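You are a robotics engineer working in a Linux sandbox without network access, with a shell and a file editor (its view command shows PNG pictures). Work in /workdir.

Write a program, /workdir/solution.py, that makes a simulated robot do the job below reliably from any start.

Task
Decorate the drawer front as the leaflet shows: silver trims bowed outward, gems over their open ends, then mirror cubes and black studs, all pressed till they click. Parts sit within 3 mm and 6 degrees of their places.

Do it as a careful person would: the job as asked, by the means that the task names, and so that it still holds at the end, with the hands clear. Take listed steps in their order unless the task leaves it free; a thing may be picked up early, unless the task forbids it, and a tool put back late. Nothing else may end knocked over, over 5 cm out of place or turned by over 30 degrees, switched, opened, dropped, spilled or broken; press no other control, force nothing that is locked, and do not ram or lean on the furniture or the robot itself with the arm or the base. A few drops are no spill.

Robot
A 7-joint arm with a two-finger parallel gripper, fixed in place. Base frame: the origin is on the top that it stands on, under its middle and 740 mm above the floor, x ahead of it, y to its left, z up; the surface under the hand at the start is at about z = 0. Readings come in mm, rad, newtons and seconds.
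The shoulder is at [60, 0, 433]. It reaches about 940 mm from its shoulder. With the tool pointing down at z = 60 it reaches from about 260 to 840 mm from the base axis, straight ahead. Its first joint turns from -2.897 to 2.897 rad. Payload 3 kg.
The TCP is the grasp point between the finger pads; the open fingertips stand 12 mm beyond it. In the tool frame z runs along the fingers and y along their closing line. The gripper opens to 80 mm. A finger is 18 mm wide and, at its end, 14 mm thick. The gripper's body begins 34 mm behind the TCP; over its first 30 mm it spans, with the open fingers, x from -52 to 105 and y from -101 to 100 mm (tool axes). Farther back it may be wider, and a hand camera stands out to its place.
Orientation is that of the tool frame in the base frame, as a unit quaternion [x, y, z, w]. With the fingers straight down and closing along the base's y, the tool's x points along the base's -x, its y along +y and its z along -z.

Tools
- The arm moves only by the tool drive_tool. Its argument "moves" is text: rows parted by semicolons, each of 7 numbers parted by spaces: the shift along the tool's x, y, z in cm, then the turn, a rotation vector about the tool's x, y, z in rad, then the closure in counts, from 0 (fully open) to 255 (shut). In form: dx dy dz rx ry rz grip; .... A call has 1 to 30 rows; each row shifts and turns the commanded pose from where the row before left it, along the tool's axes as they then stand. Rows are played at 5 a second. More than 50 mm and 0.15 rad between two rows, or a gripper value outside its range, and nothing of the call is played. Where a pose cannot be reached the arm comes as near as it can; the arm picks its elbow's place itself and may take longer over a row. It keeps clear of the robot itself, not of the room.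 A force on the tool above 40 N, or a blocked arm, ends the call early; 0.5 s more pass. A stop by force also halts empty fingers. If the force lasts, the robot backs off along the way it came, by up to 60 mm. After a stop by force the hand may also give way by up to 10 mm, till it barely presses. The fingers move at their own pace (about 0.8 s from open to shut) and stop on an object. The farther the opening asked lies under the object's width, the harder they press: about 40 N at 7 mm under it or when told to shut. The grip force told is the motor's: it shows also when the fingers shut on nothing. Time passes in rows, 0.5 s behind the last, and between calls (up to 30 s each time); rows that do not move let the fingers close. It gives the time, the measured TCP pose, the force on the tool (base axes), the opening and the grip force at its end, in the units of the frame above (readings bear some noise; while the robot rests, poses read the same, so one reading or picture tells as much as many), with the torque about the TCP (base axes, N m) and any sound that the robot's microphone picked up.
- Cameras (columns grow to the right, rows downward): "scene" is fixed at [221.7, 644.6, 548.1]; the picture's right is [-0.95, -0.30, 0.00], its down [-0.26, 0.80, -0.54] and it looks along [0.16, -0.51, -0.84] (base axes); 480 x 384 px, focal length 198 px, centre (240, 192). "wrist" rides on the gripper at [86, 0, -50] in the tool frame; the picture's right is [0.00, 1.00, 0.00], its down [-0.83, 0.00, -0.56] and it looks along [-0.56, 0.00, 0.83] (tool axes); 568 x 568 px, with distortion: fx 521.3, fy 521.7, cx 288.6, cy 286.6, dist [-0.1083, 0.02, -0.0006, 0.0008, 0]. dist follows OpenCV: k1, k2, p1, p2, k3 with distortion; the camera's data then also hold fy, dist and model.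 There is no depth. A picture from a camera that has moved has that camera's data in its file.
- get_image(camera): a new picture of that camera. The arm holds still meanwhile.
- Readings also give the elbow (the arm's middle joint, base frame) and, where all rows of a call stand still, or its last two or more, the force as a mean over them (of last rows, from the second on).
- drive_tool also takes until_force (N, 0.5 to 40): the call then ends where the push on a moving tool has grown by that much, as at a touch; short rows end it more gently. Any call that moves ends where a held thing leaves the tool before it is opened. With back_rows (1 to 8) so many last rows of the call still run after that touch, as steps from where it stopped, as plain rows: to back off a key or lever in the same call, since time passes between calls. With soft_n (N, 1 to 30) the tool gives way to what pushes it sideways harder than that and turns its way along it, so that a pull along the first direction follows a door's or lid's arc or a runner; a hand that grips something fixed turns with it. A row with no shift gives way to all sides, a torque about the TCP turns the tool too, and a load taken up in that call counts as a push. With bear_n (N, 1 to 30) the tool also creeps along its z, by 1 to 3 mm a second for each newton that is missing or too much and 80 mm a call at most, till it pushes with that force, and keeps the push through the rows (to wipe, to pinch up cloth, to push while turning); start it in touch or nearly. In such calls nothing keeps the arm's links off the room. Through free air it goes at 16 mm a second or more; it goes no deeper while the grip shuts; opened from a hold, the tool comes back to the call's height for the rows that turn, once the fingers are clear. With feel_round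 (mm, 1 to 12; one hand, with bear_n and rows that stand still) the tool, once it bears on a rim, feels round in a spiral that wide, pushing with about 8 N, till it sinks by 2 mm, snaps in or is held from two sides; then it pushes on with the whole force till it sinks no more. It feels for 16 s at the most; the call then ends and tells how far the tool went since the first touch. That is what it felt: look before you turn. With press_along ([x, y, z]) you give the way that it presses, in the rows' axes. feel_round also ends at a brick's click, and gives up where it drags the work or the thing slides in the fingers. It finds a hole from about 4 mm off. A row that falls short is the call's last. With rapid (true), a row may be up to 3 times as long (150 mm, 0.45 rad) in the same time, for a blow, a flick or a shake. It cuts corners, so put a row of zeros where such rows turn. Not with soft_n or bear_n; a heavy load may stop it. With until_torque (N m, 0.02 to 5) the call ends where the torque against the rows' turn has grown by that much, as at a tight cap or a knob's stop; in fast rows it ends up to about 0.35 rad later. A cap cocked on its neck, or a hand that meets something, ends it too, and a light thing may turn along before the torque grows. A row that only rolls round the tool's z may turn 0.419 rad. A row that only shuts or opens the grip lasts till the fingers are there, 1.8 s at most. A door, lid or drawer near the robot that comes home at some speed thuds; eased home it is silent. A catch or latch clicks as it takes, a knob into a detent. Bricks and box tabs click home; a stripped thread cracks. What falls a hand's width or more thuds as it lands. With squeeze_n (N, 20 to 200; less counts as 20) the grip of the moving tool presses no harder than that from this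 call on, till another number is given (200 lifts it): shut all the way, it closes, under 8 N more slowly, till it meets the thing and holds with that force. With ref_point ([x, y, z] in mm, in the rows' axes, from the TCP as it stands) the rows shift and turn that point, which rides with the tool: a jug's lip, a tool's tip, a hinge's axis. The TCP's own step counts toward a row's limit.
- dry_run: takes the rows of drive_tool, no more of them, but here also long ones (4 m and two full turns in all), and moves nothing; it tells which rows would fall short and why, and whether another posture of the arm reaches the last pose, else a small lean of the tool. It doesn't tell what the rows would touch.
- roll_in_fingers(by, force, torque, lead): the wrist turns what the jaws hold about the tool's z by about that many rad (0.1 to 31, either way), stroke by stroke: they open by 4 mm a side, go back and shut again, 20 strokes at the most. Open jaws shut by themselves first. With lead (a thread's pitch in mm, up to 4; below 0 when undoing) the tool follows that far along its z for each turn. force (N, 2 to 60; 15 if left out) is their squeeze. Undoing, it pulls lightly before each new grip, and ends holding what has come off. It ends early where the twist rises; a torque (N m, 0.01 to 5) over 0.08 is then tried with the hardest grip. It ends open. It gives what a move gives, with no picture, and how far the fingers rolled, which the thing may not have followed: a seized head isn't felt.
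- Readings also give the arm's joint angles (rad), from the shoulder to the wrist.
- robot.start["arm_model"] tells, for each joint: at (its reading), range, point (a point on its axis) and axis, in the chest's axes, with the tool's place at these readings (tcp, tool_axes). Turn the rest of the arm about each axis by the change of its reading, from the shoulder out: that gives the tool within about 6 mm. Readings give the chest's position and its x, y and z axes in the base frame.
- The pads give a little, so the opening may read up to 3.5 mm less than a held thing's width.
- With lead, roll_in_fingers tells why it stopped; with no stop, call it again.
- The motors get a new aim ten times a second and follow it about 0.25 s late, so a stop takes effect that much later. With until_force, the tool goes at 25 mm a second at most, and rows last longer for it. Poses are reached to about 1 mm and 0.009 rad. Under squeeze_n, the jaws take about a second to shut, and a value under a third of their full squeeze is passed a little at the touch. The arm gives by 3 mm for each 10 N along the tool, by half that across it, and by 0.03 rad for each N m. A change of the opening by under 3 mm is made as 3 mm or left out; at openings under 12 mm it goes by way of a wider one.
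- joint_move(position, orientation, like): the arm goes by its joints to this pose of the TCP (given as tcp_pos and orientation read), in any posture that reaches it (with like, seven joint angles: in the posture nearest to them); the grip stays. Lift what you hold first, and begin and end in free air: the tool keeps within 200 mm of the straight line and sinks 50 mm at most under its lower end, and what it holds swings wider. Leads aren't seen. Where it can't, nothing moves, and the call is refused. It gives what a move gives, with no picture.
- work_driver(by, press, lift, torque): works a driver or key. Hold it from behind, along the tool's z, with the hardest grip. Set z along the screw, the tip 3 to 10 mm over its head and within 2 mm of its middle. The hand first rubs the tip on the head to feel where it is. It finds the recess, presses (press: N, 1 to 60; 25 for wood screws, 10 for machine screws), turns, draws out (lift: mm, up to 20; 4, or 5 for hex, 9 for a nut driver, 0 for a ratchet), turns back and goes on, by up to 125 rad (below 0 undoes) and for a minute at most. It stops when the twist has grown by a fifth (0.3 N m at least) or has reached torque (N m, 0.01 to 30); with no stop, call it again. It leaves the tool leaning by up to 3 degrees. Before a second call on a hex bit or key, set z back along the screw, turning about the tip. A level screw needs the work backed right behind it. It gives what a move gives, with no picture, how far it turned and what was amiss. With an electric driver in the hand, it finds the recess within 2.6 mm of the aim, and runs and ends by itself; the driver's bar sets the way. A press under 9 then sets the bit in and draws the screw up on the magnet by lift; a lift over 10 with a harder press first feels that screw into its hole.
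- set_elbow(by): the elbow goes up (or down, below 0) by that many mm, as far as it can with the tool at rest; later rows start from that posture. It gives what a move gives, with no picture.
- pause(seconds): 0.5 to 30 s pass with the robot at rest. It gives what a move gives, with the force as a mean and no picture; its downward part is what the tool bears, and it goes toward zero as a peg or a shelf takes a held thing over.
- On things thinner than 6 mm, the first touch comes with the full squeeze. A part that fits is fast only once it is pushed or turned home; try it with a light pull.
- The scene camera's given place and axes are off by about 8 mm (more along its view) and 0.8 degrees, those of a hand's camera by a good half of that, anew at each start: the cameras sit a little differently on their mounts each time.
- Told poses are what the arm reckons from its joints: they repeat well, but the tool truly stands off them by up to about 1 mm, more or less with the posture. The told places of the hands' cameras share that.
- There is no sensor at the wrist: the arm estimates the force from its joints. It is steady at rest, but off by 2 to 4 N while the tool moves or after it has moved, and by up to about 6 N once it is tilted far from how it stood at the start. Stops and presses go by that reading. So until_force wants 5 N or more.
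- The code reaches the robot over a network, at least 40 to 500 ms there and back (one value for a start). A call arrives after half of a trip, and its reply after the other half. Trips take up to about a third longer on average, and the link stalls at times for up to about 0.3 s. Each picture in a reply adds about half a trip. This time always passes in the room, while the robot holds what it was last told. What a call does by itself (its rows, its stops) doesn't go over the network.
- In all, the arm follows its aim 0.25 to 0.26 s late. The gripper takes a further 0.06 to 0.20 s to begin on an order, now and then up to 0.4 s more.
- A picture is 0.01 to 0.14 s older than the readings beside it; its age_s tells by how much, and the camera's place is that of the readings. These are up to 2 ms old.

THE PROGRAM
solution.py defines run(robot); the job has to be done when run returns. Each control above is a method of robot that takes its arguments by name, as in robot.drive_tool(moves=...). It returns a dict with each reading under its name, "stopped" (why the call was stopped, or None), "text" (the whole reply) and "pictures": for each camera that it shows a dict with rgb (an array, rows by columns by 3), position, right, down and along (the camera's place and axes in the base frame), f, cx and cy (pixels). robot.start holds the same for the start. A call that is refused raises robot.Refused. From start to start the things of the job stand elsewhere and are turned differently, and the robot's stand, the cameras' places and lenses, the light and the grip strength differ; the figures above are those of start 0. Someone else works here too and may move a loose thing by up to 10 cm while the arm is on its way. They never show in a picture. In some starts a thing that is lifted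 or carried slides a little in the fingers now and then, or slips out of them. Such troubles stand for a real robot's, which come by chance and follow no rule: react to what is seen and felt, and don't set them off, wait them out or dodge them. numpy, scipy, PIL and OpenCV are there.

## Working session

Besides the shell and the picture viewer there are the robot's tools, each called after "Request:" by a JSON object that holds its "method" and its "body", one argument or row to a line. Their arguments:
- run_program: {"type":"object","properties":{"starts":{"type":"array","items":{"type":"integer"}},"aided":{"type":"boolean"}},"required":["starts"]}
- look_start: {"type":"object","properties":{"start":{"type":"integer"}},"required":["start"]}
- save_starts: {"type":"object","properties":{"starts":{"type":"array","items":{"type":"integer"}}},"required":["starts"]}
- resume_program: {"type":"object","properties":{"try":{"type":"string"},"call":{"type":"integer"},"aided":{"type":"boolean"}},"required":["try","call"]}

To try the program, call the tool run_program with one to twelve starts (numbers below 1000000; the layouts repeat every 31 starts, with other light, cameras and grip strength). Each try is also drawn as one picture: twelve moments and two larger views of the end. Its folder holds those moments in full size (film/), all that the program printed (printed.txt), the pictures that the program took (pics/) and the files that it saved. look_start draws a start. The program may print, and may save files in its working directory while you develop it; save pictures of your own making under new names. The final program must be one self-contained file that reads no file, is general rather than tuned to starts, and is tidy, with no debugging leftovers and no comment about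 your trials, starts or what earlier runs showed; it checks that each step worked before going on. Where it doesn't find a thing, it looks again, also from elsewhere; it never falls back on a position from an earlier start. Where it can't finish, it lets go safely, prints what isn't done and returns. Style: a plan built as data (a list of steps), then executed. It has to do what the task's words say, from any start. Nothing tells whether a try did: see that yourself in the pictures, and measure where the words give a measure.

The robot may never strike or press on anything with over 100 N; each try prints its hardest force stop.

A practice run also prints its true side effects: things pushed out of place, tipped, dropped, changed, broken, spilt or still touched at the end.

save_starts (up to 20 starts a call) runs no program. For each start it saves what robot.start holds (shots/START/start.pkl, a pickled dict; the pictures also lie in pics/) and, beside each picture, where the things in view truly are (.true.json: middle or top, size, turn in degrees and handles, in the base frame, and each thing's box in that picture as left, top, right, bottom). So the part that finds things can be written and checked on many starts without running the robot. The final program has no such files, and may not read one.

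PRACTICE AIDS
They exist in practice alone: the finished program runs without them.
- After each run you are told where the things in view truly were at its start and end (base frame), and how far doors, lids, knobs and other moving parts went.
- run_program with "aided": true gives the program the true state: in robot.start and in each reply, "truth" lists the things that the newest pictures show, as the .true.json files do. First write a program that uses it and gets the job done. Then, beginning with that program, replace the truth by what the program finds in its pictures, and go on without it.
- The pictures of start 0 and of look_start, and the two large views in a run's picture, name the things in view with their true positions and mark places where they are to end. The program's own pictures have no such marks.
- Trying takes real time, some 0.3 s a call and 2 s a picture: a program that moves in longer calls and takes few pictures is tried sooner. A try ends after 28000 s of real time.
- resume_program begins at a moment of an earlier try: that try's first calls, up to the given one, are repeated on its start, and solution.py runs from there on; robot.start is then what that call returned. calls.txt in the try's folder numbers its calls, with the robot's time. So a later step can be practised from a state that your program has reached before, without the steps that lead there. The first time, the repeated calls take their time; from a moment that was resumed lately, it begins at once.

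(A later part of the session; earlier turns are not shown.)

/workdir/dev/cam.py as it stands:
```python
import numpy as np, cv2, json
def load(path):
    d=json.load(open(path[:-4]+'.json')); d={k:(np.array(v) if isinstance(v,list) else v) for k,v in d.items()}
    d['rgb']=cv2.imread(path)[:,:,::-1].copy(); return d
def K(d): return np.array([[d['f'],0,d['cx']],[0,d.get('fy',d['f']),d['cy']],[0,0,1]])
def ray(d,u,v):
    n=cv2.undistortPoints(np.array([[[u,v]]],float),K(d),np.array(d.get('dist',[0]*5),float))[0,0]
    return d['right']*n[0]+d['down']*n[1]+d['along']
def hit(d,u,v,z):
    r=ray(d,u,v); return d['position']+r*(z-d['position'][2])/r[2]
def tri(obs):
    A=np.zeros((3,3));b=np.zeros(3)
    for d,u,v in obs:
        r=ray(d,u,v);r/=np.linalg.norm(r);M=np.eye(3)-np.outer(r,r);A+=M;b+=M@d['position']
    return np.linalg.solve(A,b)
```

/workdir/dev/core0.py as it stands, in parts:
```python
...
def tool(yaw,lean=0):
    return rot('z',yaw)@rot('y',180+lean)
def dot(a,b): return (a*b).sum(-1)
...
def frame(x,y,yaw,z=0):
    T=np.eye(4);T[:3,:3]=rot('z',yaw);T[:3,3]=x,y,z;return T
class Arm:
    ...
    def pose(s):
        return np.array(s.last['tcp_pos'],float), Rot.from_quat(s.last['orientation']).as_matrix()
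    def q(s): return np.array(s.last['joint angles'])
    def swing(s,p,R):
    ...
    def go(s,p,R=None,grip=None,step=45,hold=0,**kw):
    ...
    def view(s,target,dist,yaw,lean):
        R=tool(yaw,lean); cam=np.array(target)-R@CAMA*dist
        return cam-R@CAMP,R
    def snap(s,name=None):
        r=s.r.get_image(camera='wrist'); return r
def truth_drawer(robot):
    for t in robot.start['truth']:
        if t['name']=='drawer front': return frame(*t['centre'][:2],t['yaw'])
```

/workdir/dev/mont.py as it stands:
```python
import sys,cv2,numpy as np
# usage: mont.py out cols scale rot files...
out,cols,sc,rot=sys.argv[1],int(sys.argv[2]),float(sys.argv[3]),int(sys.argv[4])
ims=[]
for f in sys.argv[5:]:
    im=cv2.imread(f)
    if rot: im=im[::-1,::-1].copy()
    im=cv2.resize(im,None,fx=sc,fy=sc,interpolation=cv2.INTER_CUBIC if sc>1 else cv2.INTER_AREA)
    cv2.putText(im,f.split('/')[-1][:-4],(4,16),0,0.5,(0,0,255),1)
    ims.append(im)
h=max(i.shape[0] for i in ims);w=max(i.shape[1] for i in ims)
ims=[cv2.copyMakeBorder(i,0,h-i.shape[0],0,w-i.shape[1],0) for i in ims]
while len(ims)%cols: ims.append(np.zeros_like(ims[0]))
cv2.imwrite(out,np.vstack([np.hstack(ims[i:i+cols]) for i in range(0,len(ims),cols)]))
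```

```bash
cd /workdir; cat dev/core0.py > solution.py; cat >> solution.py <<'E'
def run(robot):
    D=truth_drawer(robot); a=Arm(robot,D)
    L=lambda x,y,z:(D@[x,y,z,1])[:3]
    for tgt,dist,views in ((L(0,0,30),230,((0,34),(60,20),(120,10),(180,0),(-40,20))),(L(-170,0,30),200,((0,30),(60,20),(140,15),(200,10))),(L(170,0,30),200,((0,34),(70,20),(170,0),(-60,20))),
        ([234,595,30],170,((0,34),(70,34),(70,0),(150,-5))),([394,296,35],160,((0,34),(90,30),(0,-10),(100,-10))),([414,357,30],160,((45,34),(45,-10))),([251,664,25],150,((70,34),(70,-10),(160,0)))):
        for yaw,lean in views:
            p,R=a.view(tgt,dist,yaw,lean)
            if not a.swing(p,R):
                a.swing([330,330,220],tool(45,0))
                if not a.swing(p,R): continue
            a.snap()
E
```

```text
(no output)
```

Request:
{"method": "run_program", "body": {
  "starts": [7],
  "aided": true
}}

```text
start 7: the program ran to its end; ended at 87 s after 52 calls; force stops 0; side effects: none; picture: runs/007_start7/film.png
truly, at the start (base frame, mm): bowed trim middle [234.0, 595.0, 22.0], turned -94.0 degrees; bowed trim middle [236.0, -5.0, 22.0], turned -86.0 degrees; gem plug middle [394.0, 296.0, 25.0], turned -140.0 degrees; gem plug middle [335.0, 715.0, 25.0], turned -2.0 degrees; gem plug middle [398.0, -9.0, 25.0], turned -146.0 degrees; gem plug middle [371.0, -112.0, 25.0], turned -111.0 degrees; mirror cube middle [416.0, 529.0, 22.0], turned 152.0 degrees; mirror cube middle [414.0, 357.0, 22.0], turned 43.0 degrees; mirror cube middle [429.0, 162.0, 22.0], turned 140.0 degrees; mirror cube middle [410.0, 105.0, 22.0], turned -83.0 degrees; black gem stud middle [251.0, 664.0, 19.0], turned 39.0 degrees; drawer front middle [260.0, 295.0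, 24.0], turned -90.0 degrees; green project board middle [305.0, 295.0, 13.0], turned -90.0 degrees; leaflet middle [577.0, 295.0, 133.0], turned -90.0 degrees
truly, at the end (base frame, mm): bowed trim middle [234.0, 595.0, 22.0], turned -94.0 degrees; bowed trim middle [236.0, -5.0, 22.0], turned -86.0 degrees; gem plug middle [335.0, 715.0, 25.0], turned -2.0 degrees; mirror cube middle [414.0, 357.0, 22.0], turned 43.0 degrees; black gem stud middle [251.0, 664.0, 19.0], turned 39.0 degrees; drawer front middle [260.0, 295.0, 24.0], turned -90.0 degrees; green project board middle [305.0, 295.0, 13.0], turned -90.0 degrees
err [-0.62  0.06  0.35] [ 0.1  -0.    0.01] None
swing [302.64 125.   140.46] dt 4.4 dq [-0.  0. -0. -0. -0.  0.  0.] err [ 0.06  0.   -0.46] [-0.11  0.08  0.03] None
swing [265.01 138.77 147.5 ] dt 2.3 dq [-0.12  0.    0.11 -0.   -0.03  0.    0.03] err [-0.41  0.33 -0.3 ] [-0.15 -0.26  0.11] None
swing [286.02 120.41 145.42] dt 5.7 dq [-0.11 -0.    0.1   0.01 -0.06 -0.01  0.04] err [ 0.08  0.19 -0.12] [0.01 0.11 0.24] None
swing [267.32 112.31 147.5 ] dt 6.1 dq [-0.09 -0.02  0.09  0.   -0.01 -0.02  0.01] err [ 0.08 -0.41  0.4 ] [-0.17 -0.09 -0.05] None
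swing [276.74 595.   110.46] dt 3.6 dq [ 0.    0.   -0.   -0.   -0.    0.01 -0.  ] err [-0.14 -0.3  -0.36] [-0.19  0.19  0.18] None
swing [248.62 635.17 110.46] dt 2.8 dq [-0.01 -0.    0.03  0.01 -0.03 -0.01  0.01] err [ 0.08  0.03 -0.36] [0.1  0.02 0.06] None
swing [230.73 586.02 120.61] dt 3.3 dq [-0.02  0.    0.02 -0.   -0.02  0.    0.01] err [-0.03  0.28 -0.41] [-0.07  0.09  0.05] None
swing [249.08 586.29 119.43] dt 3.3 dq [-0.02  0.    0.02 -0.   -0.04  0.    0.02] err [ 0.32 -0.29 -0.43] [-0.17 -0.09  0.18] None
swing [436.78 296.   105.46] dt 3.7 dq [-0.01 -0.    0.01  0.   -0.   -0.01  0.01] err [ 0.12 -0.2  -0.06] [ 0.04 -0.17 -0.25] None
swing [394.   333.76 108.27] dt 2.5 dq [-0.02  0.    0.02 -0.   -0.02  0.01  0.01] err [-0.1   0.14 -0.37] [-0.16  0.    0.  ] None
swing [375.83 296.   115.4 ] dt 3.0 dq [ 0.    0.    0.01 -0.    0.06  0.   -0.05] err [ 0.37  0.2  -0.  ] [ 0.12  0.24 -0.1 ] None
swing [397.16 278.1  115.4 ] dt 4.1 dq [-0.01  0.    0.    0.   -0.04 -0.    0.03] err [-0.26 -0.1  -0.2 ] [-0.05 -0.09  0.34] None
bad path 163.97119510789625 -5.741517695030069 85.28004160826805
swing [330 330 220] dt 3.0 dq [-0.16 -0.    0.16  0.   -0.03 -0.01  0.03] err [-0.3  0.  -0.1] [ 0.03 -0.36  0.03] None
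swing [444.25 387.25 100.46] dt 2.6 dq [ 0.  0. -0. -0.  0.  0. -0.] err [-0.25 -0.05 -0.16] [-0.05  0.1   0.02] None
swing [401.15 344.15 110.4 ] dt 3.1 dq [ 0.   -0.   -0.    0.   -0.03 -0.    0.02] err [-0.25 -0.15  0.2 ] [ 0.04 -0.16 -0.17] None
no posture [265.64 704.23  85.46]
swing [330 330 220] dt 2.1 dq [-0.06 -0.    0.06  0.   -0.01 -0.    0.01] err [-0.2 -0.3 -0.2] [ 0.04 -0.11 -0.23] None
no posture [265.64 704.23  85.46]
swing [247.17 653.47  98.23] dt 2.4 dq [-0.02  0.    0.02 -0.01 -0.03  0.01  0.02] err [-0.27  0.03 -0.03] [-0.44  0.04 -0.11] None
swing [249.42 664.58  99.06] dt 3.4 dq [-0.03  0.    0.04 -0.   -0.05  0.    0.03] err [ 0.18 -0.08  0.44] [-0.13 -0.09  0.19] None
```

```bash
cd /workdir; head -12 runs/007_start7/printed.txt; F=($(ls runs/007_start7/pics/*wrist.png | tail -n +2)); echo ${#F[@]}; python3 dev/mont.py dev/a.png 4 0.82 0 ${F[@]:13:12}; python3 dev/mont.py dev/b.png 5 0.6 0 ${F[@]:0:13}
```

```text
swing [302.53 295.   170.46] dt 1.9 dq [-0.  0.  0. -0.  0.  0. -0.] err [ 0.77  0.   -0.06] [ 0.22  0.08 -0.07] None
swing [263.64 301.31 176.58] dt 2.1 dq [-0.01  0.    0.01  0.    0.   -0.   -0.  ] err [-0.54 -0.11 -0.08] [0.16 0.17 0.01] None
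swing [269.14 279.17 175.62] dt 2.3 dq [-0.09  0.    0.09 -0.   -0.02  0.    0.02] err [-0.24 -0.17 -0.02] [-0.07 -0.02  0.02] None
swing [303.28 295.   170.23] dt 3.4 dq [-0.04  0.    0.04 -0.   -0.03  0.    0.02] err [-0.18  0.3  -0.23] [-0.11 -0.11  0.11] None
swing [265.58 290.31 176.58] dt 5.3 dq [ 0.05 -0.   -0.05 -0.    0.02  0.   -0.01] err [ 0.02 -0.31 -0.38] [ 0.29  0.   -0.18] None
swing [294.83 465.   143.17] dt 2.5 dq [-0.    0.    0.   -0.   -0.01  0.    0.  ] err [0.47 0.   0.33] [-0.19  0.13  0.17] None
swing [267.32 477.69 147.5 ] dt 2.1 dq [-0.02 -0.    0.02  0.   -0.01 -0.    0.01] err [-0.02 -0.29  0.5 ] [ 0.17 -0.09  0.05] None
swing [256.67 467.8  148.33] dt 2.8 dq [-0.05 -0.    0.04 -0.   -0.04  0.01  0.03] err [-0.27  0.3  -0.13] [-0.08 -0.14 -0.12] None
swing [265.62 467.04 148.25] dt 3.0 dq [-0.01 -0.    0.01  0.   -0.02  0.    0.01] err [-0.62  0.06  0.35] [ 0.1  -0.    0.01] None
swing [302.64 125.   140.46] dt 4.4 dq [-0.  0. -0. -0. -0.  0.  0.] err [ 0.06  0.   -0.46] [-0.11  0.08  0.03] None
swing [265.01 138.77 147.5 ] dt 2.3 dq [-0.12  0.    0.11 -0.   -0.03  0.    0.03] err [-0.41  0.33 -0.3 ] [-0.15 -0.26  0.11] None
swing [286.02 120.41 145.42] dt 5.7 dq [-0.11 -0.    0.1   0.01 -0.06 -0.01  0.04] err [ 0.08  0.19 -0.12] [0.01 0.11 0.24] None
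25
```

View /workdir/dev/a.png

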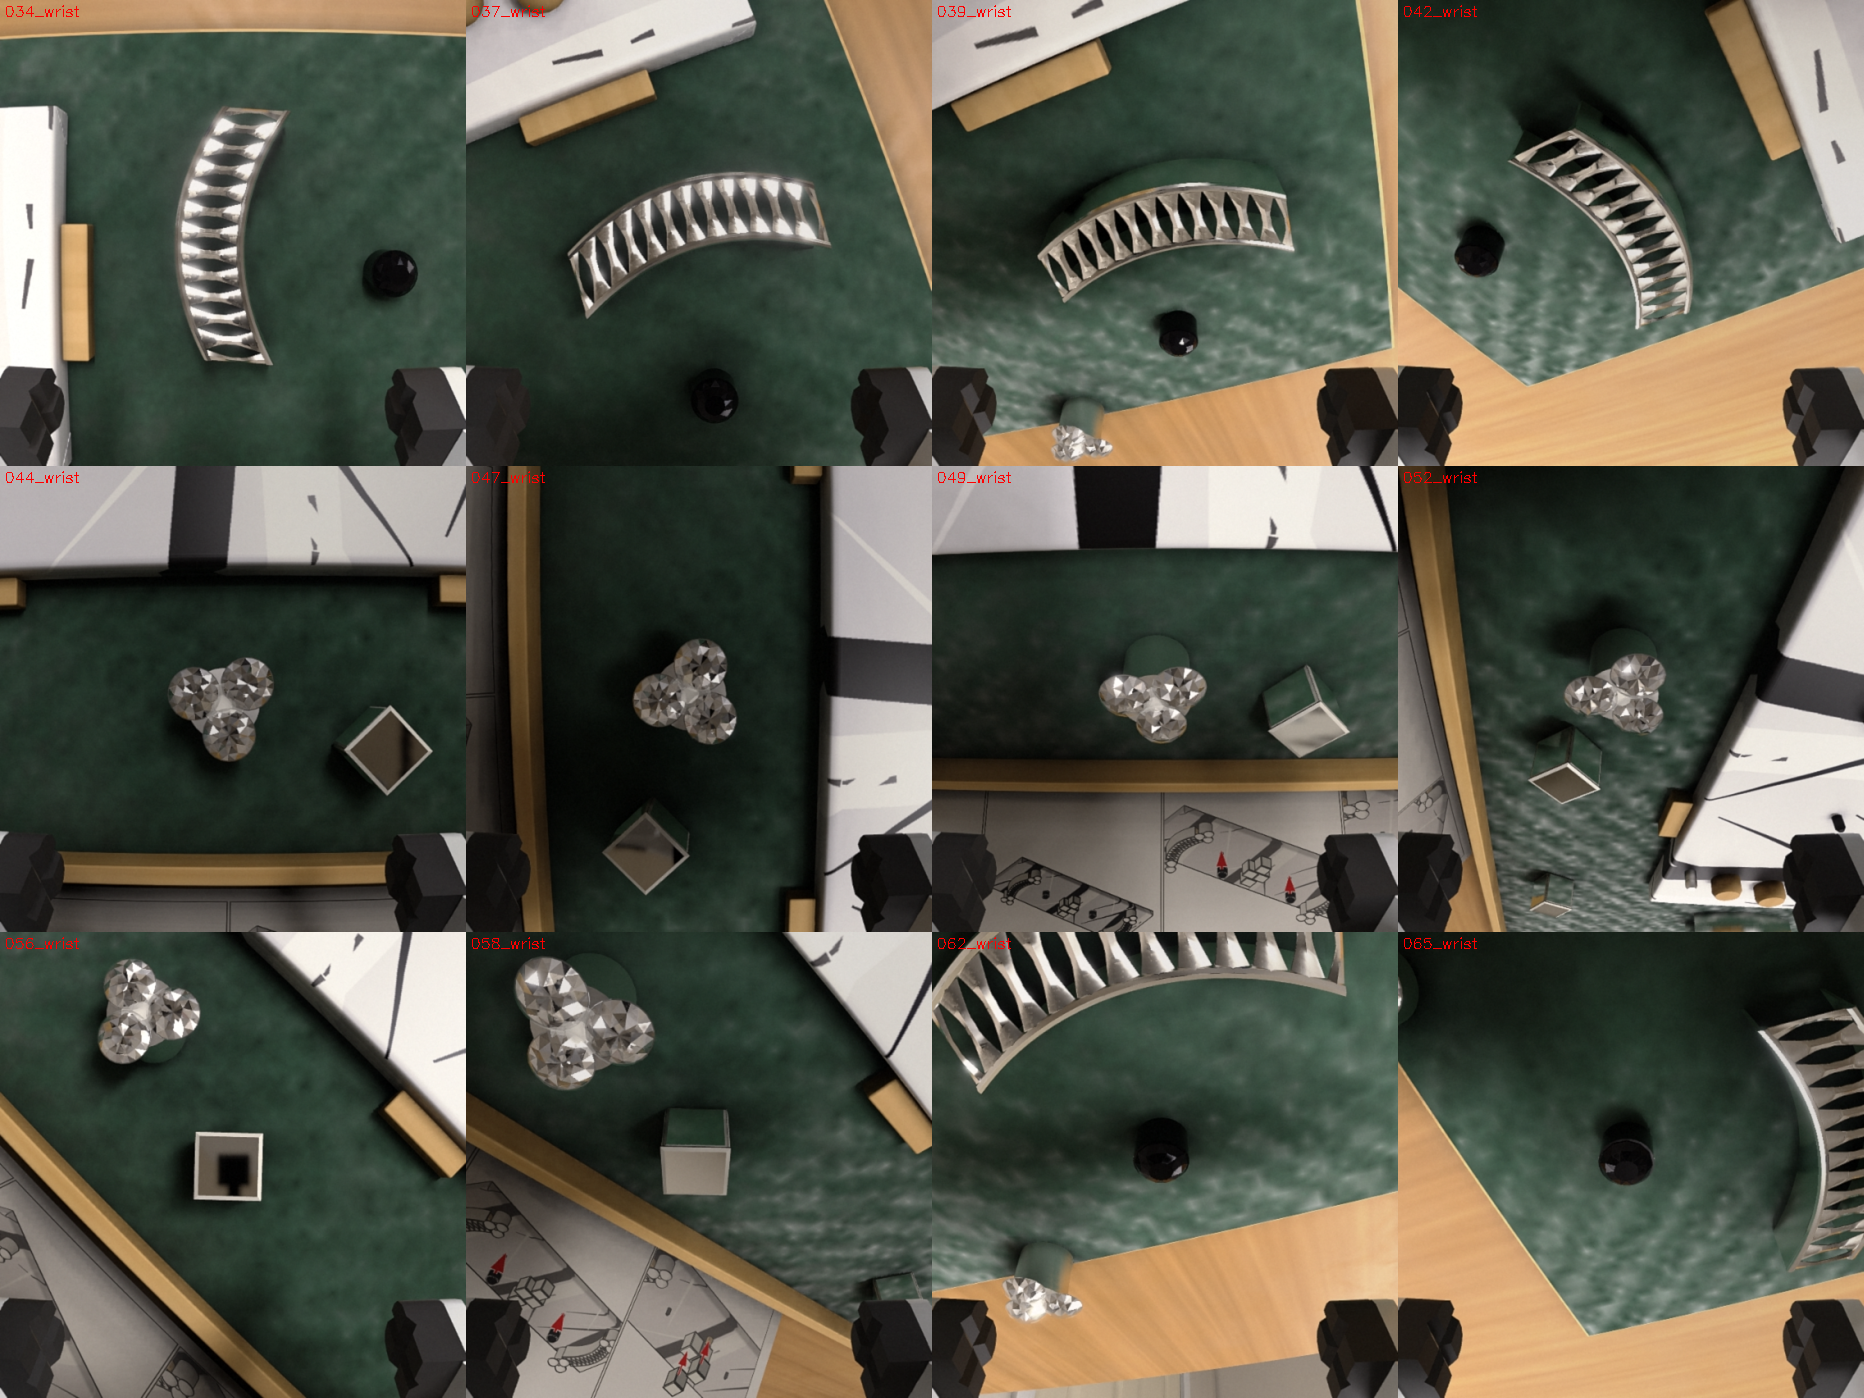

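View /workdir/dev/b.png

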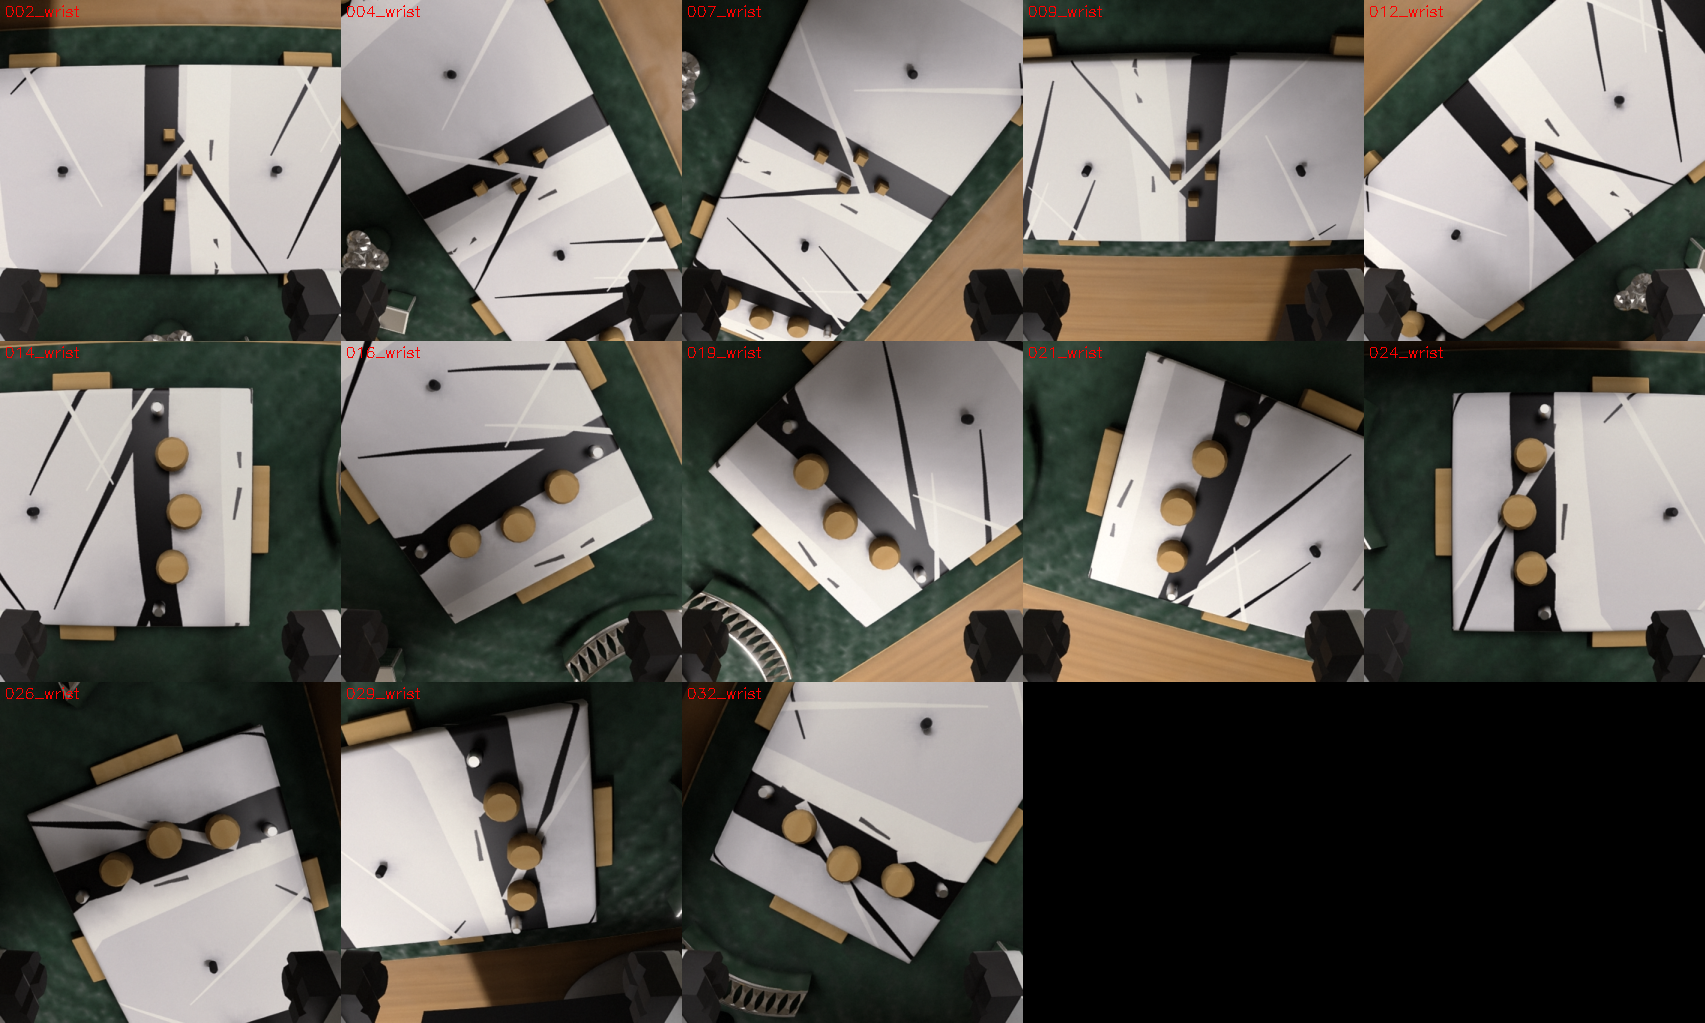

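```bash
cd /workdir; cat > dev/fit0.py <<'E'
import sys,glob; sys.path.insert(0,'/workdir/dev')
from core0 import *
from cam import load
from scipy.optimize import least_squares
from scipy.ndimage import map_coordinates, gaussian_filter
def proj(d,P,c):
    R=np.stack([d['right'],d['down'],d['along']],1)
    Q=((P-d['position'])@R-c[:3])@Rot.from_rotvec(c[3:6]/100).as_matrix()
    x,y=Q[...,0]/Q[...,2],Q[...,1]/Q[...,2]; k1,k2,p1,p2,_=d['dist']; r=x*x+y*y; g=1+k1*r+k2*r*r
    s=1+(c[6]/100 if len(c)>6 else 0)
    return np.stack([d['cx']+s*d['f']*(x*g+2*p1*x*y+p2*(r+2*x*x)),d['cy']+s*d['fy']*(y*g+p1*(r+2*y*y)+2*p2*x*y)],-1)
def ring(r,z,n=24,a0=0):
    a=np.arange(n)*2*np.pi/n+a0; return np.stack([r*np.cos(a),r*np.sin(a),z+0*a],1)
names='xm xo yo r rt zc sx sy s st szc gx gy gr grt gzc gzt px pr prt pzc pzt z0 zt'.split()
g0=np.array([178,170,38,11,9.3,35,13,26,4.6,3.4,35,160,66,4,2.5,35,38,80,3,1,35,38,28,38.])
def solids(g):
    G=dict(zip(names,g)); out=[]; z0=G['z0']
    rp=np.vstack([ring(G['r'],z0),ring(G['r'],G['zc']),ring(G['rt'],G['zt'])])
    sp=np.vstack([ring(G['s']*2**.5,z0,4,np.pi/4),ring(G['s']*2**.5,G['szc'],4,np.pi/4),ring(G['st']*2**.5,G['zt'],4,np.pi/4)])
    gp=np.vstack([ring(G['gr'],z0),ring(G['gr'],G['gzc']),ring(G['grt'],G['gzt'])])
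    pp=np.vstack([ring(G['pr'],z0),ring(G['pr'],G['pzc']),ring(G['prt'],G['pzt'])])
    for s in(1,-1):
        out+=[(rp+[s*G['xm'],0,0],0),(rp+[s*G['xo'],G['yo'],0],0),(rp+[s*G['xo'],-G['yo'],0],0),(sp+[s*G['sx'],0,0],0),(sp+[0,s*G['sy'],0],0),(pp+[s*G['px'],0,0],1)]
        out+=[(gp+[s*G['gx'],G['gy'],0],2),(gp+[s*G['gx'],-G['gy'],0],2)]
    return out
def feats(d):
    im=d['rgb'].astype(float); w=im[im.sum(2)>np.percentile(im.sum(2),70)]; w=np.median(w,0); im=im/w*w.mean()
    return [gaussian_filter(f,.7) for f in (im[...,0]-im[...,2],-im.mean(2)*.5,np.sqrt(im.mean(2))*10)]
def match(d,F,V,c,rng):
    uv=proj(d,V,c)
    if uv.min()<8 or uv.max()>560 or ((uv[:,1]>430)&(abs(uv[:,0]-284)>170)).any(): return None
    h=cv2.convexHull(uv.astype(np.float32),returnPoints=False)[:,0]; h2=np.roll(h,-1)
    e=uv[h2]-uv[h]; l=np.linalg.norm(e,axis=1); cum=np.r_[0,np.cumsum(l)]
    s=np.arange(0,cum[-1],3.); i=np.searchsorted(cum,s,'right')-1; t=(s-cum[i])/l[i]
    n=np.stack([e[i,1],-e[i,0]],1)/l[i,None]; p=uv[h[i]]+t[:,None]*e[i]
    n*=np.sign(dot(n,p-uv.mean(0)))[:,None]
    o=np.arange(-rng,rng+.01,.5); S=p[:,None]+o[None,:,None]*n[:,None]
    v=map_coordinates(F,[S[...,1],S[...,0]],order=1); gr=-np.gradient(v,axis=1)*2
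    k=np.clip(gr.argmax(1),1,len(o)-2); a=np.arange(len(k)); y0,y1,y2=gr[a,k-1],gr[a,k],gr[a,k+1]
    off=o[k]+.5*np.clip(.5*(y0-y2)/(y0-2*y1+y2-1e-9),-1,1); ok=y1>5
    return h[i][ok],h2[i][ok],t[ok],n[ok],(p+off[:,None]*n)[ok]
if __name__=='__main__':
    ds=[load(f) for f in sorted(glob.glob('runs/007_start7/pics/*wrist.png'))[1:14]]
    FS=[feats(d) for d in ds]
    x=np.r_[np.zeros(7),260,295,-90,g0]
    def world(x):
        T=frame(*x[7:10]); return [(V@T[:3,:3].T+T[:3,3],k) for V,k in solids(x[10:])]
    for it,rng in enumerate((14,10,6,4,3,2.5,2.5)):
        W=world(x); M=[(j,i,match(d,FS[j][k],V,x[:7],rng)) for j,d in enumerate(ds) for i,(V,k) in enumerate(W) if it>1 or k<2]; M=[m for m in M if m[2] is not None]
        def res(x):
            W=world(x); r=[]
            for j,i,(a,b,t,n,p) in M:
                V=W[i][0]; r.append(dot(proj(ds[j],V[a]+t[:,None]*(V[b]-V[a]),x[:7])-p,n))
            return np.concatenate(r+[(x[10:]-g0)*(20 if it<1 else .3),[x[6]*(100 if it<6 else 0)]])
        s=least_squares(res,x,loss='soft_l1',f_scale=.7,max_nfev=12); x=s.x
        print(rng,'med',np.median(abs(s.fun)),'cam',x[:7],'pose',x[7:10])
        if it>=5: print(dict(zip(names,x[10:].round(2).tolist())))
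    np.save('dev/cal7.npy',x)
    # per-picture mean residual
    W=world(x); ims=[]
    for j,d in enumerate(ds):
        im=cv2.resize(d['rgb'][:,:,::-1],None,fx=2,fy=2,interpolation=cv2.INTER_CUBIC); A=[];B=[]
        for jj,i,(a,b,t,n,p) in M:
            if jj==j:
                V=W[i][0]; uv=proj(d,V[a]+t[:,None]*(V[b]-V[a]),x[:7]); A.append(n);B.append(dot(p-uv,n))
                for u in uv: cv2.circle(im,tuple(((u+.25)*2).round().astype(int)),1,(0,0,255),-1)
        print(j,np.linalg.lstsq(np.vstack(A),np.concatenate(B))[0]); ims.append(im[200:900,200:900])
    cv2.imwrite('dev/a.png',np.hstack([ims[3],ims[11]]))
E
time python3 dev/fit0.py
```

```text
14 med 0.8755093785137096 cam [ 2.23  0.12 -1.16 -0.26  0.25  0.34 -0.38] pose [260.65 294.6  -89.98]
10 med 0.4461482362367156 cam [ 3.83  0.23 -0.54 -0.24 -0.52  0.19  0.01] pose [260.75 294.57 -89.97]
6 med 0.49396671969655487 cam [ 4.03  0.17 -0.45 -0.26 -0.61  0.18 -0.  ] pose [260.74 294.55 -89.96]
4 med 0.45739648341409284 cam [ 4.11 -0.12 -0.34 -0.39 -0.65  0.18  0.  ] pose [260.75 294.56 -89.96]
3 med 0.46759822531994644 cam [ 4.03 -0.18 -0.33 -0.42 -0.61  0.17  0.  ] pose [260.76 294.57 -89.97]
2.5 med 0.4701002481790388 cam [ 4.11 -0.43 -0.28 -0.54 -0.65  0.17  0.  ] pose [260.76 294.58 -89.97]
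{'xm': 179.37, 'xo': 171.82, 'yo': 36.04, 'r': 10.65, 'rt': 9.45, 'zc': 35.07, 'sx': 12.75, 'sy': 25.4, 's': 3.99, 'st': 2.84, 'szc': 35.89, 'gx': 162.75, 'gy': 64.36, 'gr': 3.58, 'grt': 2.59, 'gzc': 37.2, 'gzt': 39.23, 'px': 80.02, 'pr': 2.91, 'prt': 2.25, 'pzc': 33.25, 'pzt': 35.1, 'z0': 27.26, 'zt': 37.91}
2.5 med 0.4599333911803198 cam [ 4.19 -0.56 -1.57 -0.6  -0.68  0.17  0.6 ] pose [260.75 294.57 -89.97]
{'xm': 179.36, 'xo': 171.82, 'yo': 36.07, 'r': 10.66, 'rt': 9.45, 'zc': 35.02, 'sx': 12.75, 'sy': 25.39, 's': 3.99, 'st': 2.85, 'szc': 35.95, 'gx': 162.77, 'gy': 64.38, 'gr': 3.65, 'grt': 2.91, 'gzc': 36.85, 'gzt': 38.86, 'px': 79.98, 'pr': 2.91, 'prt': 2.19, 'pzc': 33.24, 'pzt': 35.15, 'z0': 27.22, 'zt': 37.89}
0 [-0.    0.26]
1 [0.12 0.43]
2 [ 0.33 -0.17]
3 [ 0.05 -0.17]
4 [-0.38  0.09]
5 [ 0.3  -0.72]
6 [-0.23  0.26]
7 [-0.34  0.36]
8 [ 0.24 -0.09]
9 [ 0.31 -0.01]
10 [-0.1   0.07]
11 [0.09 0.1 ]
12 [-0.09 -0.09]
real	0m5.989s
user	0m9.598s
sys	0m0.196s
```

View /workdir/dev/a.png

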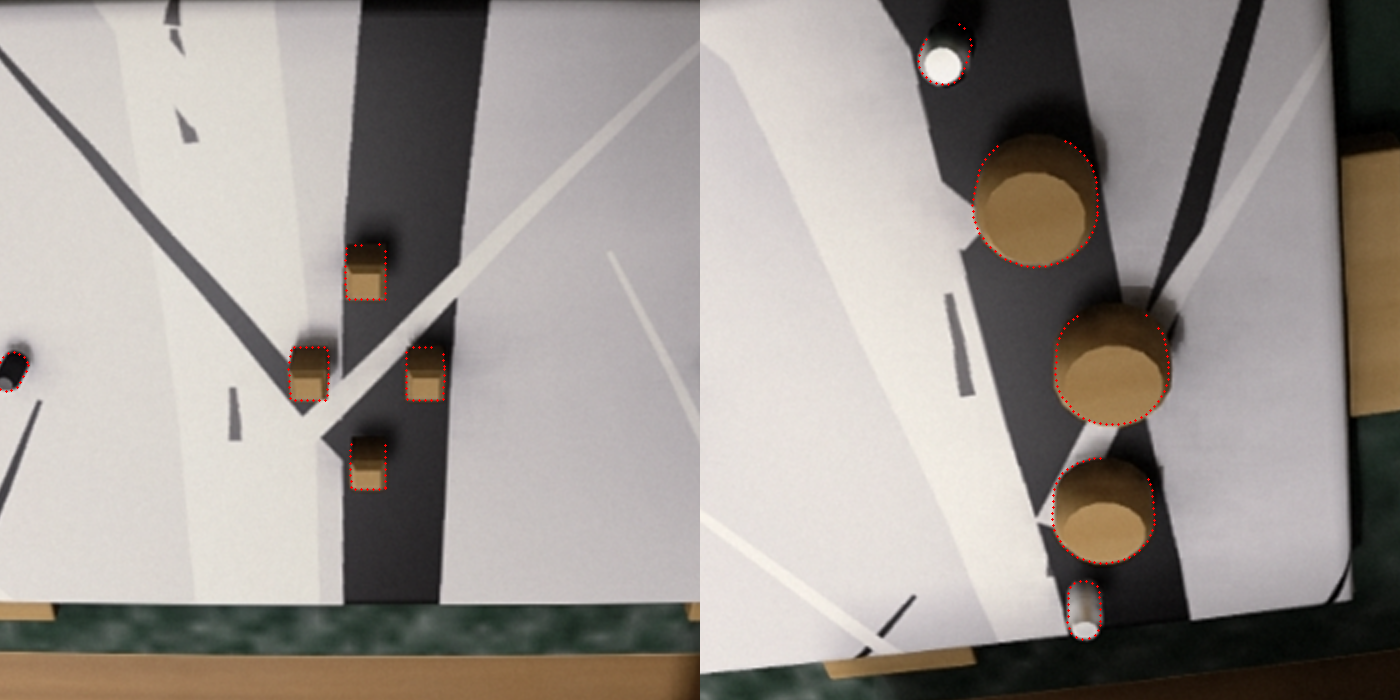

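```bash
cd /workdir; cat > dev/rect0.py <<'E'
import sys,glob; sys.path.insert(0,'/workdir/dev')
from fit0 import *
x=np.load('dev/cal7.npy'); c=x[:7]
def rect(n,cx,cy,yaw,z,hw,hh,res):
    d=load(f'runs/007_start7/pics/{n:03d}_wrist.png')
    u,v=np.meshgrid(np.arange(-hw,hw,res),-np.arange(-hh,hh,res))
    T=frame(cx+.75,cy-.43,yaw); P=np.stack([u,v,0*u+z],-1)@T[:3,:3].T+T[:3,3]
    uv=proj(d,P,c).astype(np.float32)
    im=cv2.remap(d['rgb'][:,:,::-1],uv[...,0],uv[...,1],cv2.INTER_CUBIC)
    im=(255*(im/255.)**.7).astype(np.uint8)
    for a in np.arange(-60,61,10):
        for b in np.arange(-60,61,10):
            cv2.circle(im,(int(round((a+hw)/res)),int(round((hh-b)/res))),2 if a or b else 4,(0,0,255),-1)
    return im
A=np.hstack([rect(n,234,595,-94,33.5,28,56,.125) for n in(34,37,39,42)])
B=np.hstack([rect(44,394,296,-140,35,28,28,.125),rect(47,394,296,-140,35,28,28,.125),rect(49,394,296,-140,35,28,28,.125),rect(56,414,357,43,34,28,28,.125)])
cv2.imwrite('dev/a.png',np.vstack([A,B]))
E
python3 dev/rect0.py
```

```text
(no output)
```

View /workdir/dev/a.png

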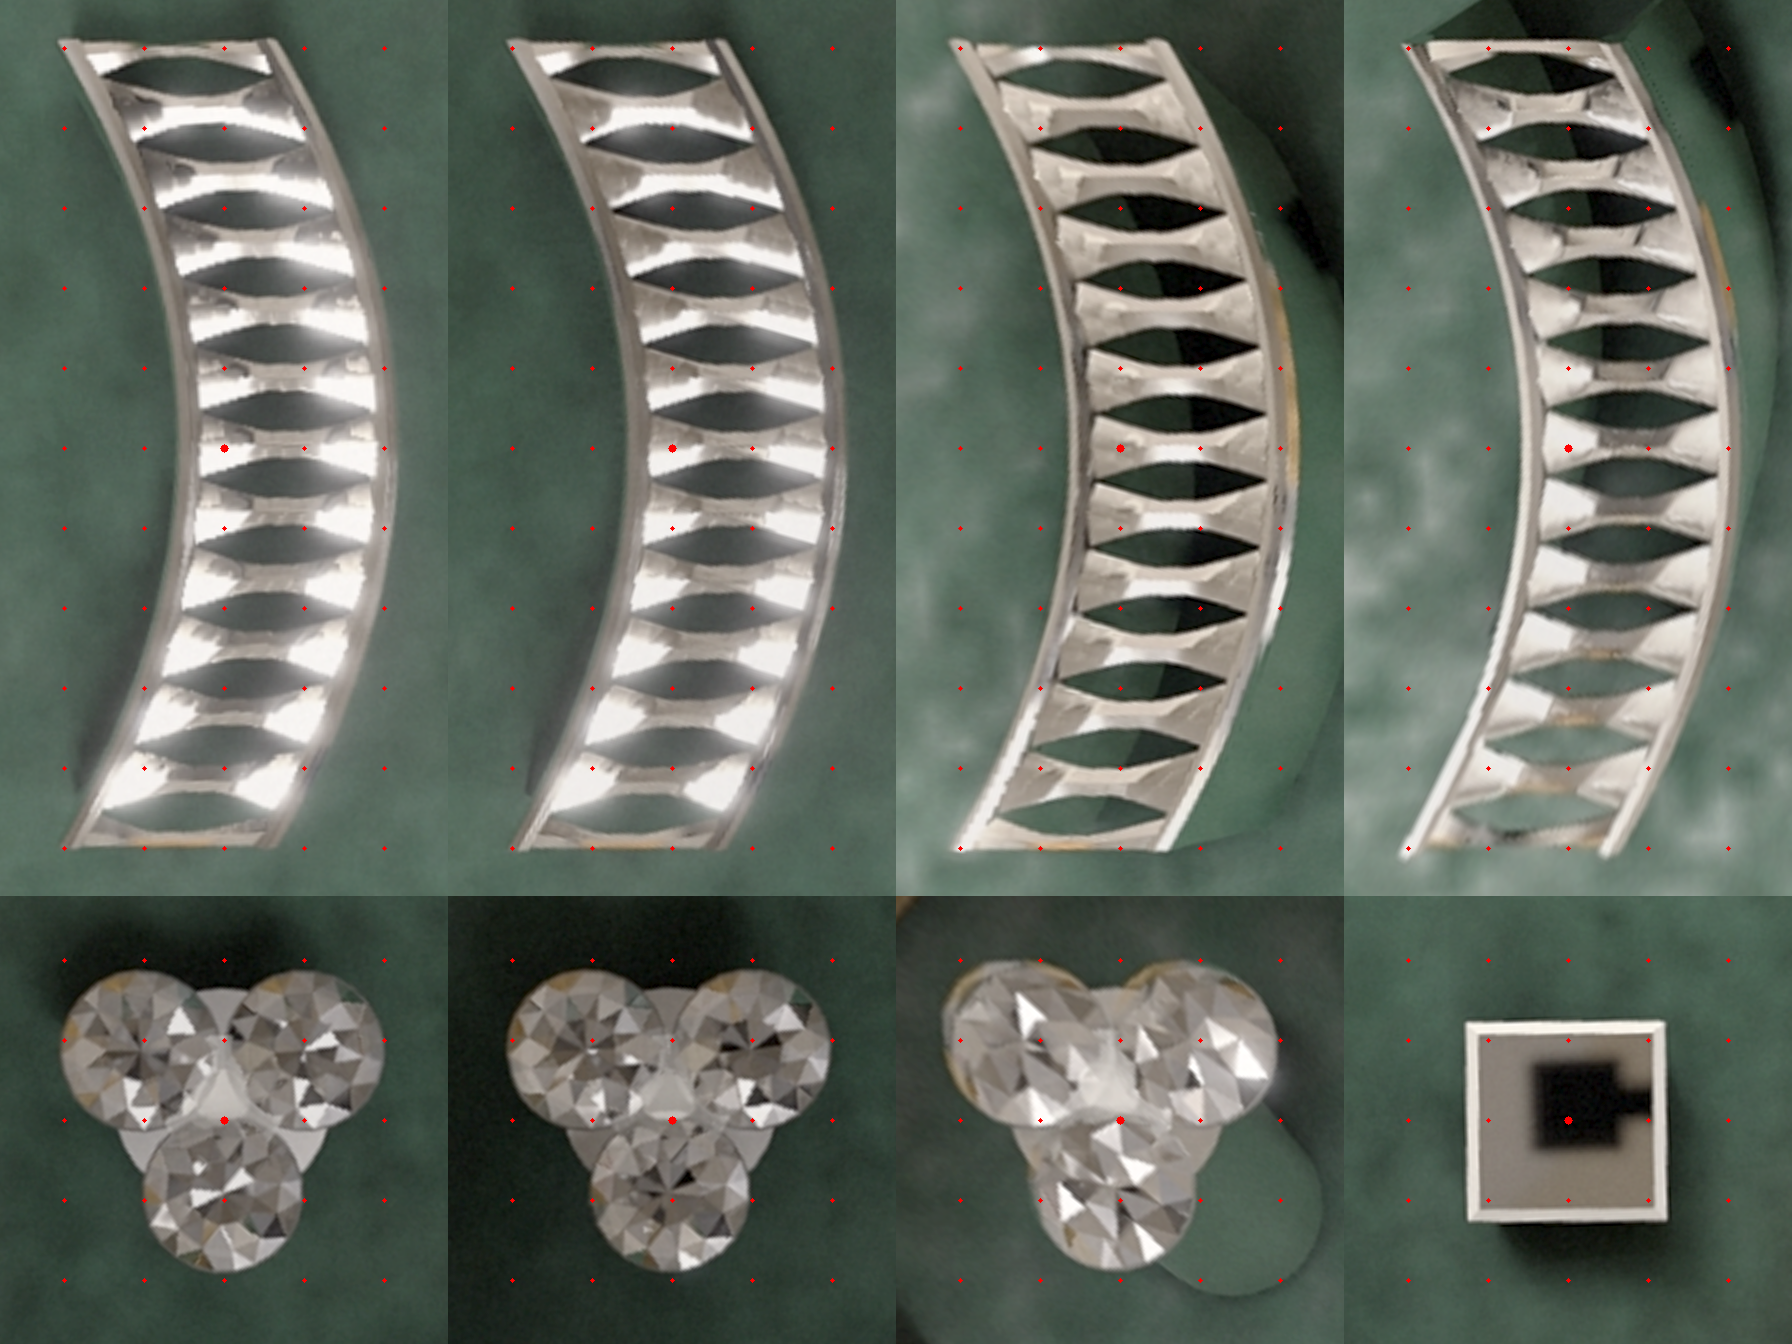

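```bash
cd /workdir; cat >> dev/core0.py <<'E'
def brief(tag,r):
    extra=[l for l in r['text'].split('\n') if not l.split(':')[0] in ('t','tcp_pos','orientation','ft_force','torque','grip_width','grasp_force','joint angles','elbow','chest position','chest axes',"joints allow a turn about the tool's z of",'truth')]
    print(tag,'t',r['t'],r['tcp_pos'],'F',r['ft_force'],'T',r['torque'],'w',r['grip_width'],r['grasp_force'],extra)
def counts(w): return int(round(255*(1-w/80)))
E
cat dev/core0.py > solution.py; cat >> solution.py <<'E'
def run(robot):
    D=truth_drawer(robot); a=Arm(robot,D); OFF=np.array([.75,-.43,0])
    jobs=[('trim',frame(234,595,-94,10)@frame(7.5,0,0),D@frame(179.4,0,0,28),(0,0,17),90,27),
          ('gem',frame(394,296,-140,10)@frame(0,2.9,120),D@frame(162.8,64.4,0,28),(0,5.9,25),90,40),
          ('cube',frame(414,357,43,10),D@frame(-12.7,0,90,28),(0,0,24),90,24.6),
          ('stud',frame(251,664,-20,10),D@frame(-80,0,70,28),(0,0,14.5),90,20)]
    for name,A,B,g,yaw,w in jobs:
        G=np.eye(4);G[:3,:3]=tool(yaw);G[:3,3]=g
        P,Q=A@G,B@G; p=P[:3,3]+OFF;q=Q[:3,3]+OFF
        a.swing(p+[0,0,75],P[:3,:3]); a.snap()
        brief('open',a.go(p+[0,0,75],grip=counts(w+16)))
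        brief('down',a.go(p,step=20))
        brief('shut',a.go(p,grip=255))
        a.snap()
        brief('lift',a.go(p+[0,0,70],step=20))
        a.swing(q+[0,0,55],Q[:3,:3]); brief('over',a.last); a.snap()
        brief('near',a.go(q+[0,0,15],step=20))
        for k in range(7):
            r=a.go(q+[0,0,12-3*k],step=1,until_force=20); brief('push %.1f'%(r['tcp_pos'][2]-q[2]),r)
            if r['stopped']: break
        r=a.last=robot.drive_tool(moves=';'.join(['0 0 0 0 0 0 255']*8),bear_n=28); brief('bear %.1f'%(r['tcp_pos'][2]-q[2]),r); a.aim=a.pose()
        a.snap()
        brief('release',a.go(a.aim[0],grip=counts(w+8)))
        brief('up',a.go(a.aim[0]+[0,0,60],step=20)); a.snap()
        print([t for t in a.snap()['truth'] if 'board' not in t['name']])
E
```

```text
(no output)
```

Request:
{"method": "run_program", "body": {
  "starts": [7],
  "aided": true
}}

```text
start 7: the program ran to its end; ended at 122 s after 91 calls; force stops 1, the hardest at 40 N; side effects: none; picture: runs/008_start7/film.png
truly, at the start (base frame, mm): bowed trim middle [234.0, 595.0, 22.0], turned -94.0 degrees; bowed trim middle [236.0, -5.0, 22.0], turned -86.0 degrees; gem plug middle [394.0, 296.0, 25.0], turned -140.0 degrees; gem plug middle [335.0, 715.0, 25.0], turned -2.0 degrees; gem plug middle [398.0, -9.0, 25.0], turned -146.0 degrees; gem plug middle [371.0, -112.0, 25.0], turned -111.0 degrees; mirror cube middle [416.0, 529.0, 22.0], turned 152.0 degrees; mirror cube middle [414.0, 357.0, 22.0], turned 43.0 degrees; mirror cube middle [429.0, 162.0, 22.0], turned 140.0 degrees; mirror cube middle [410.0, 105.0, 22.0], turned -83.0 degrees; black gem stud middle [251.0, 664.0, 19.0], turned 39.0 degrees; drawer front middle [260.0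, 295.0, 24.0], turned -90.0 degrees; green project board middle [305.0, 295.0, 13.0], turned -90.0 degrees; leaflet middle [577.0, 295.0, 133.0], turned -90.0 degrees
truly, at the end (base frame, mm): bowed trim middle [260.0, 121.0, 38.0], turned -92.0 degrees; gem plug middle [327.0, 134.0, 41.0], turned 151.0 degrees; gem plug middle [335.0, 715.0, 25.0], turned -2.0 degrees; mirror cube middle [416.0, 529.0, 22.0], turned 152.0 degrees; mirror cube middle [261.0, 307.0, 38.0], turned 0.0 degrees; black gem stud middle [261.0, 374.0, 35.0], turned 46.0 degrees; drawer front middle [261.0, 294.0, 24.0], turned -90.0 degrees; green project board middle [305.0, 295.0, 13.0], turned -90.0 degrees; leaflet middle [577.0, 295.0, 133.0], turned -90.0 degrees
375.0, 40.7] F [-1.9, -0.5, 4.5] T [0.12, 0.18, 0.14] w 18.0 27.7 ['stops so far: 1, the hardest at 40 N']
push -2.0 t 113.8 [260.7, 375.2, 40.5] F [-3.2, -2.9, 12.5] T [0.12, 0.26, 0.15] w 18.0 27.6 ['stops so far: 1, the hardest at 40 N']
bear -3.2 t 116.2 [260.6, 375.4, 39.3] F [-5.0, -5.6, 27.4] T [-0.09, 0.28, 0.1] w 18.0 28.1 ['mean force: [-4.88, -5.98, 26.29]', 'heard: snap', 'stops so far: 1, the hardest at 40 N']
release t 119.2 [260.4, 375.2, 39.4] F [0.1, 0.6, 0.3] T [0.06, 0.08, 0.09] w 27.9 0.0 ['mean force: [0.57, 0.59, 0.39]', 'stops so far: 1, the hardest at 40 N']
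up t 120.6 [260.9, 374.7, 89.6] F [0.9, -1.2, -1.2] T [0.21, 0.14, 0.02] w 27.9 0.1 ['stops so far: 1, the hardest at 40 N']
[{'name': 'bowed trim', 'centre': [260.0, 121.0, 38.0], 'size': [42.0, 100.0, 24.0], 'yaw': -92.0, 'tilt': 0, 'foot_top_z': [26.0, 50.0]}, {'name': 'bowed trim', 'centre': [236.0, -5.0, 22.0], 'size': [42.0, 100.0, 24.0], 'yaw': -86.0, 'tilt': 0, 'foot_top_z': [10.0, 34.0]}, {'name': 'gem plug', 'centre': [327.0, 134.0, 41.0], 'size': [40.0, 38.0, 31.0], 'yaw': 151.0, 'tilt': 0, 'foot_top_z': [26.0, 57.0]}, {'name': 'gem plug', 'centre': [335.0, 715.0, 25.0], 'size': [40.0, 38.0, 31.0], 'yaw': -2.0, 'tilt': 0, 'foot_top_z': [10.0, 41.0]}, {'name': 'gem plug', 'centre': [398.0, -9.0, 25.0], 'size': [40.0, 38.0, 31.0], 'yaw': -146.0, 'tilt': 0, 'foot_top_z': [10.0, 41.0]}, {'name': 'gem plug', 'centre': [371.0, -112.0, 25.0], 'size': [40.0, 38.0, 31.0], 'yaw': -111.0, 'tilt': 0, 'foot_top_z': [10.0, 41.0]}, {'name': 'mirror cube', 'centre': [416.0, 529.0, 22.0], 'size': [24.0, 24.0, 24.0], 'yaw': 152.0, 'tilt': 0, 'foot_top_z': [10.0, 35.0]}, {'name': 'mirror cube', 'centre': [261.0, 307.0, 38.0], 'size': [24.0, 24.0, 24.0], 'yaw': 0.0, 'tilt': 0, 'foot_top_z': [26.0, 51.0]}, {'name': 'mirror cube', 'centre': [429.0, 162.0, 22.0], 'size': [24.0, 24.0, 24.0], 'yaw': 140.0, 'tilt': 0, 'foot_top_z': [10.0, 35.0]}, {'name': 'mirror cube', 'centre': [410.0, 105.0, 22.0], 'size': [24.0, 24.0, 24.0], 'yaw': -83.0, 'tilt': 0, 'foot_top_z': [10.0, 35.0]}, {'name': 'black gem stud', 'centre': [261.0, 374.0, 35.0], 'size': [20.0, 20.0, 18.0], 'yaw': 46.0, 'tilt': 0, 'foot_top_z': [26.0, 44.0]}, {'name': 'drawer front', 'centre': [261.0, 294.0, 24.0], 'size': [450.0, 161.0, 28.0], 'yaw': -90.0, 'tilt': 0, 'foot_top_z': [10.0, 38.0]}, {'name': 'leaflet', 'centre':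 [577.0, 295.0, 133.0], 'size': [420.0, 193.0, 265.0], 'yaw': -90.0, 'tilt': 0, 'foot_top_z': [0.0, 265.0]}]
```

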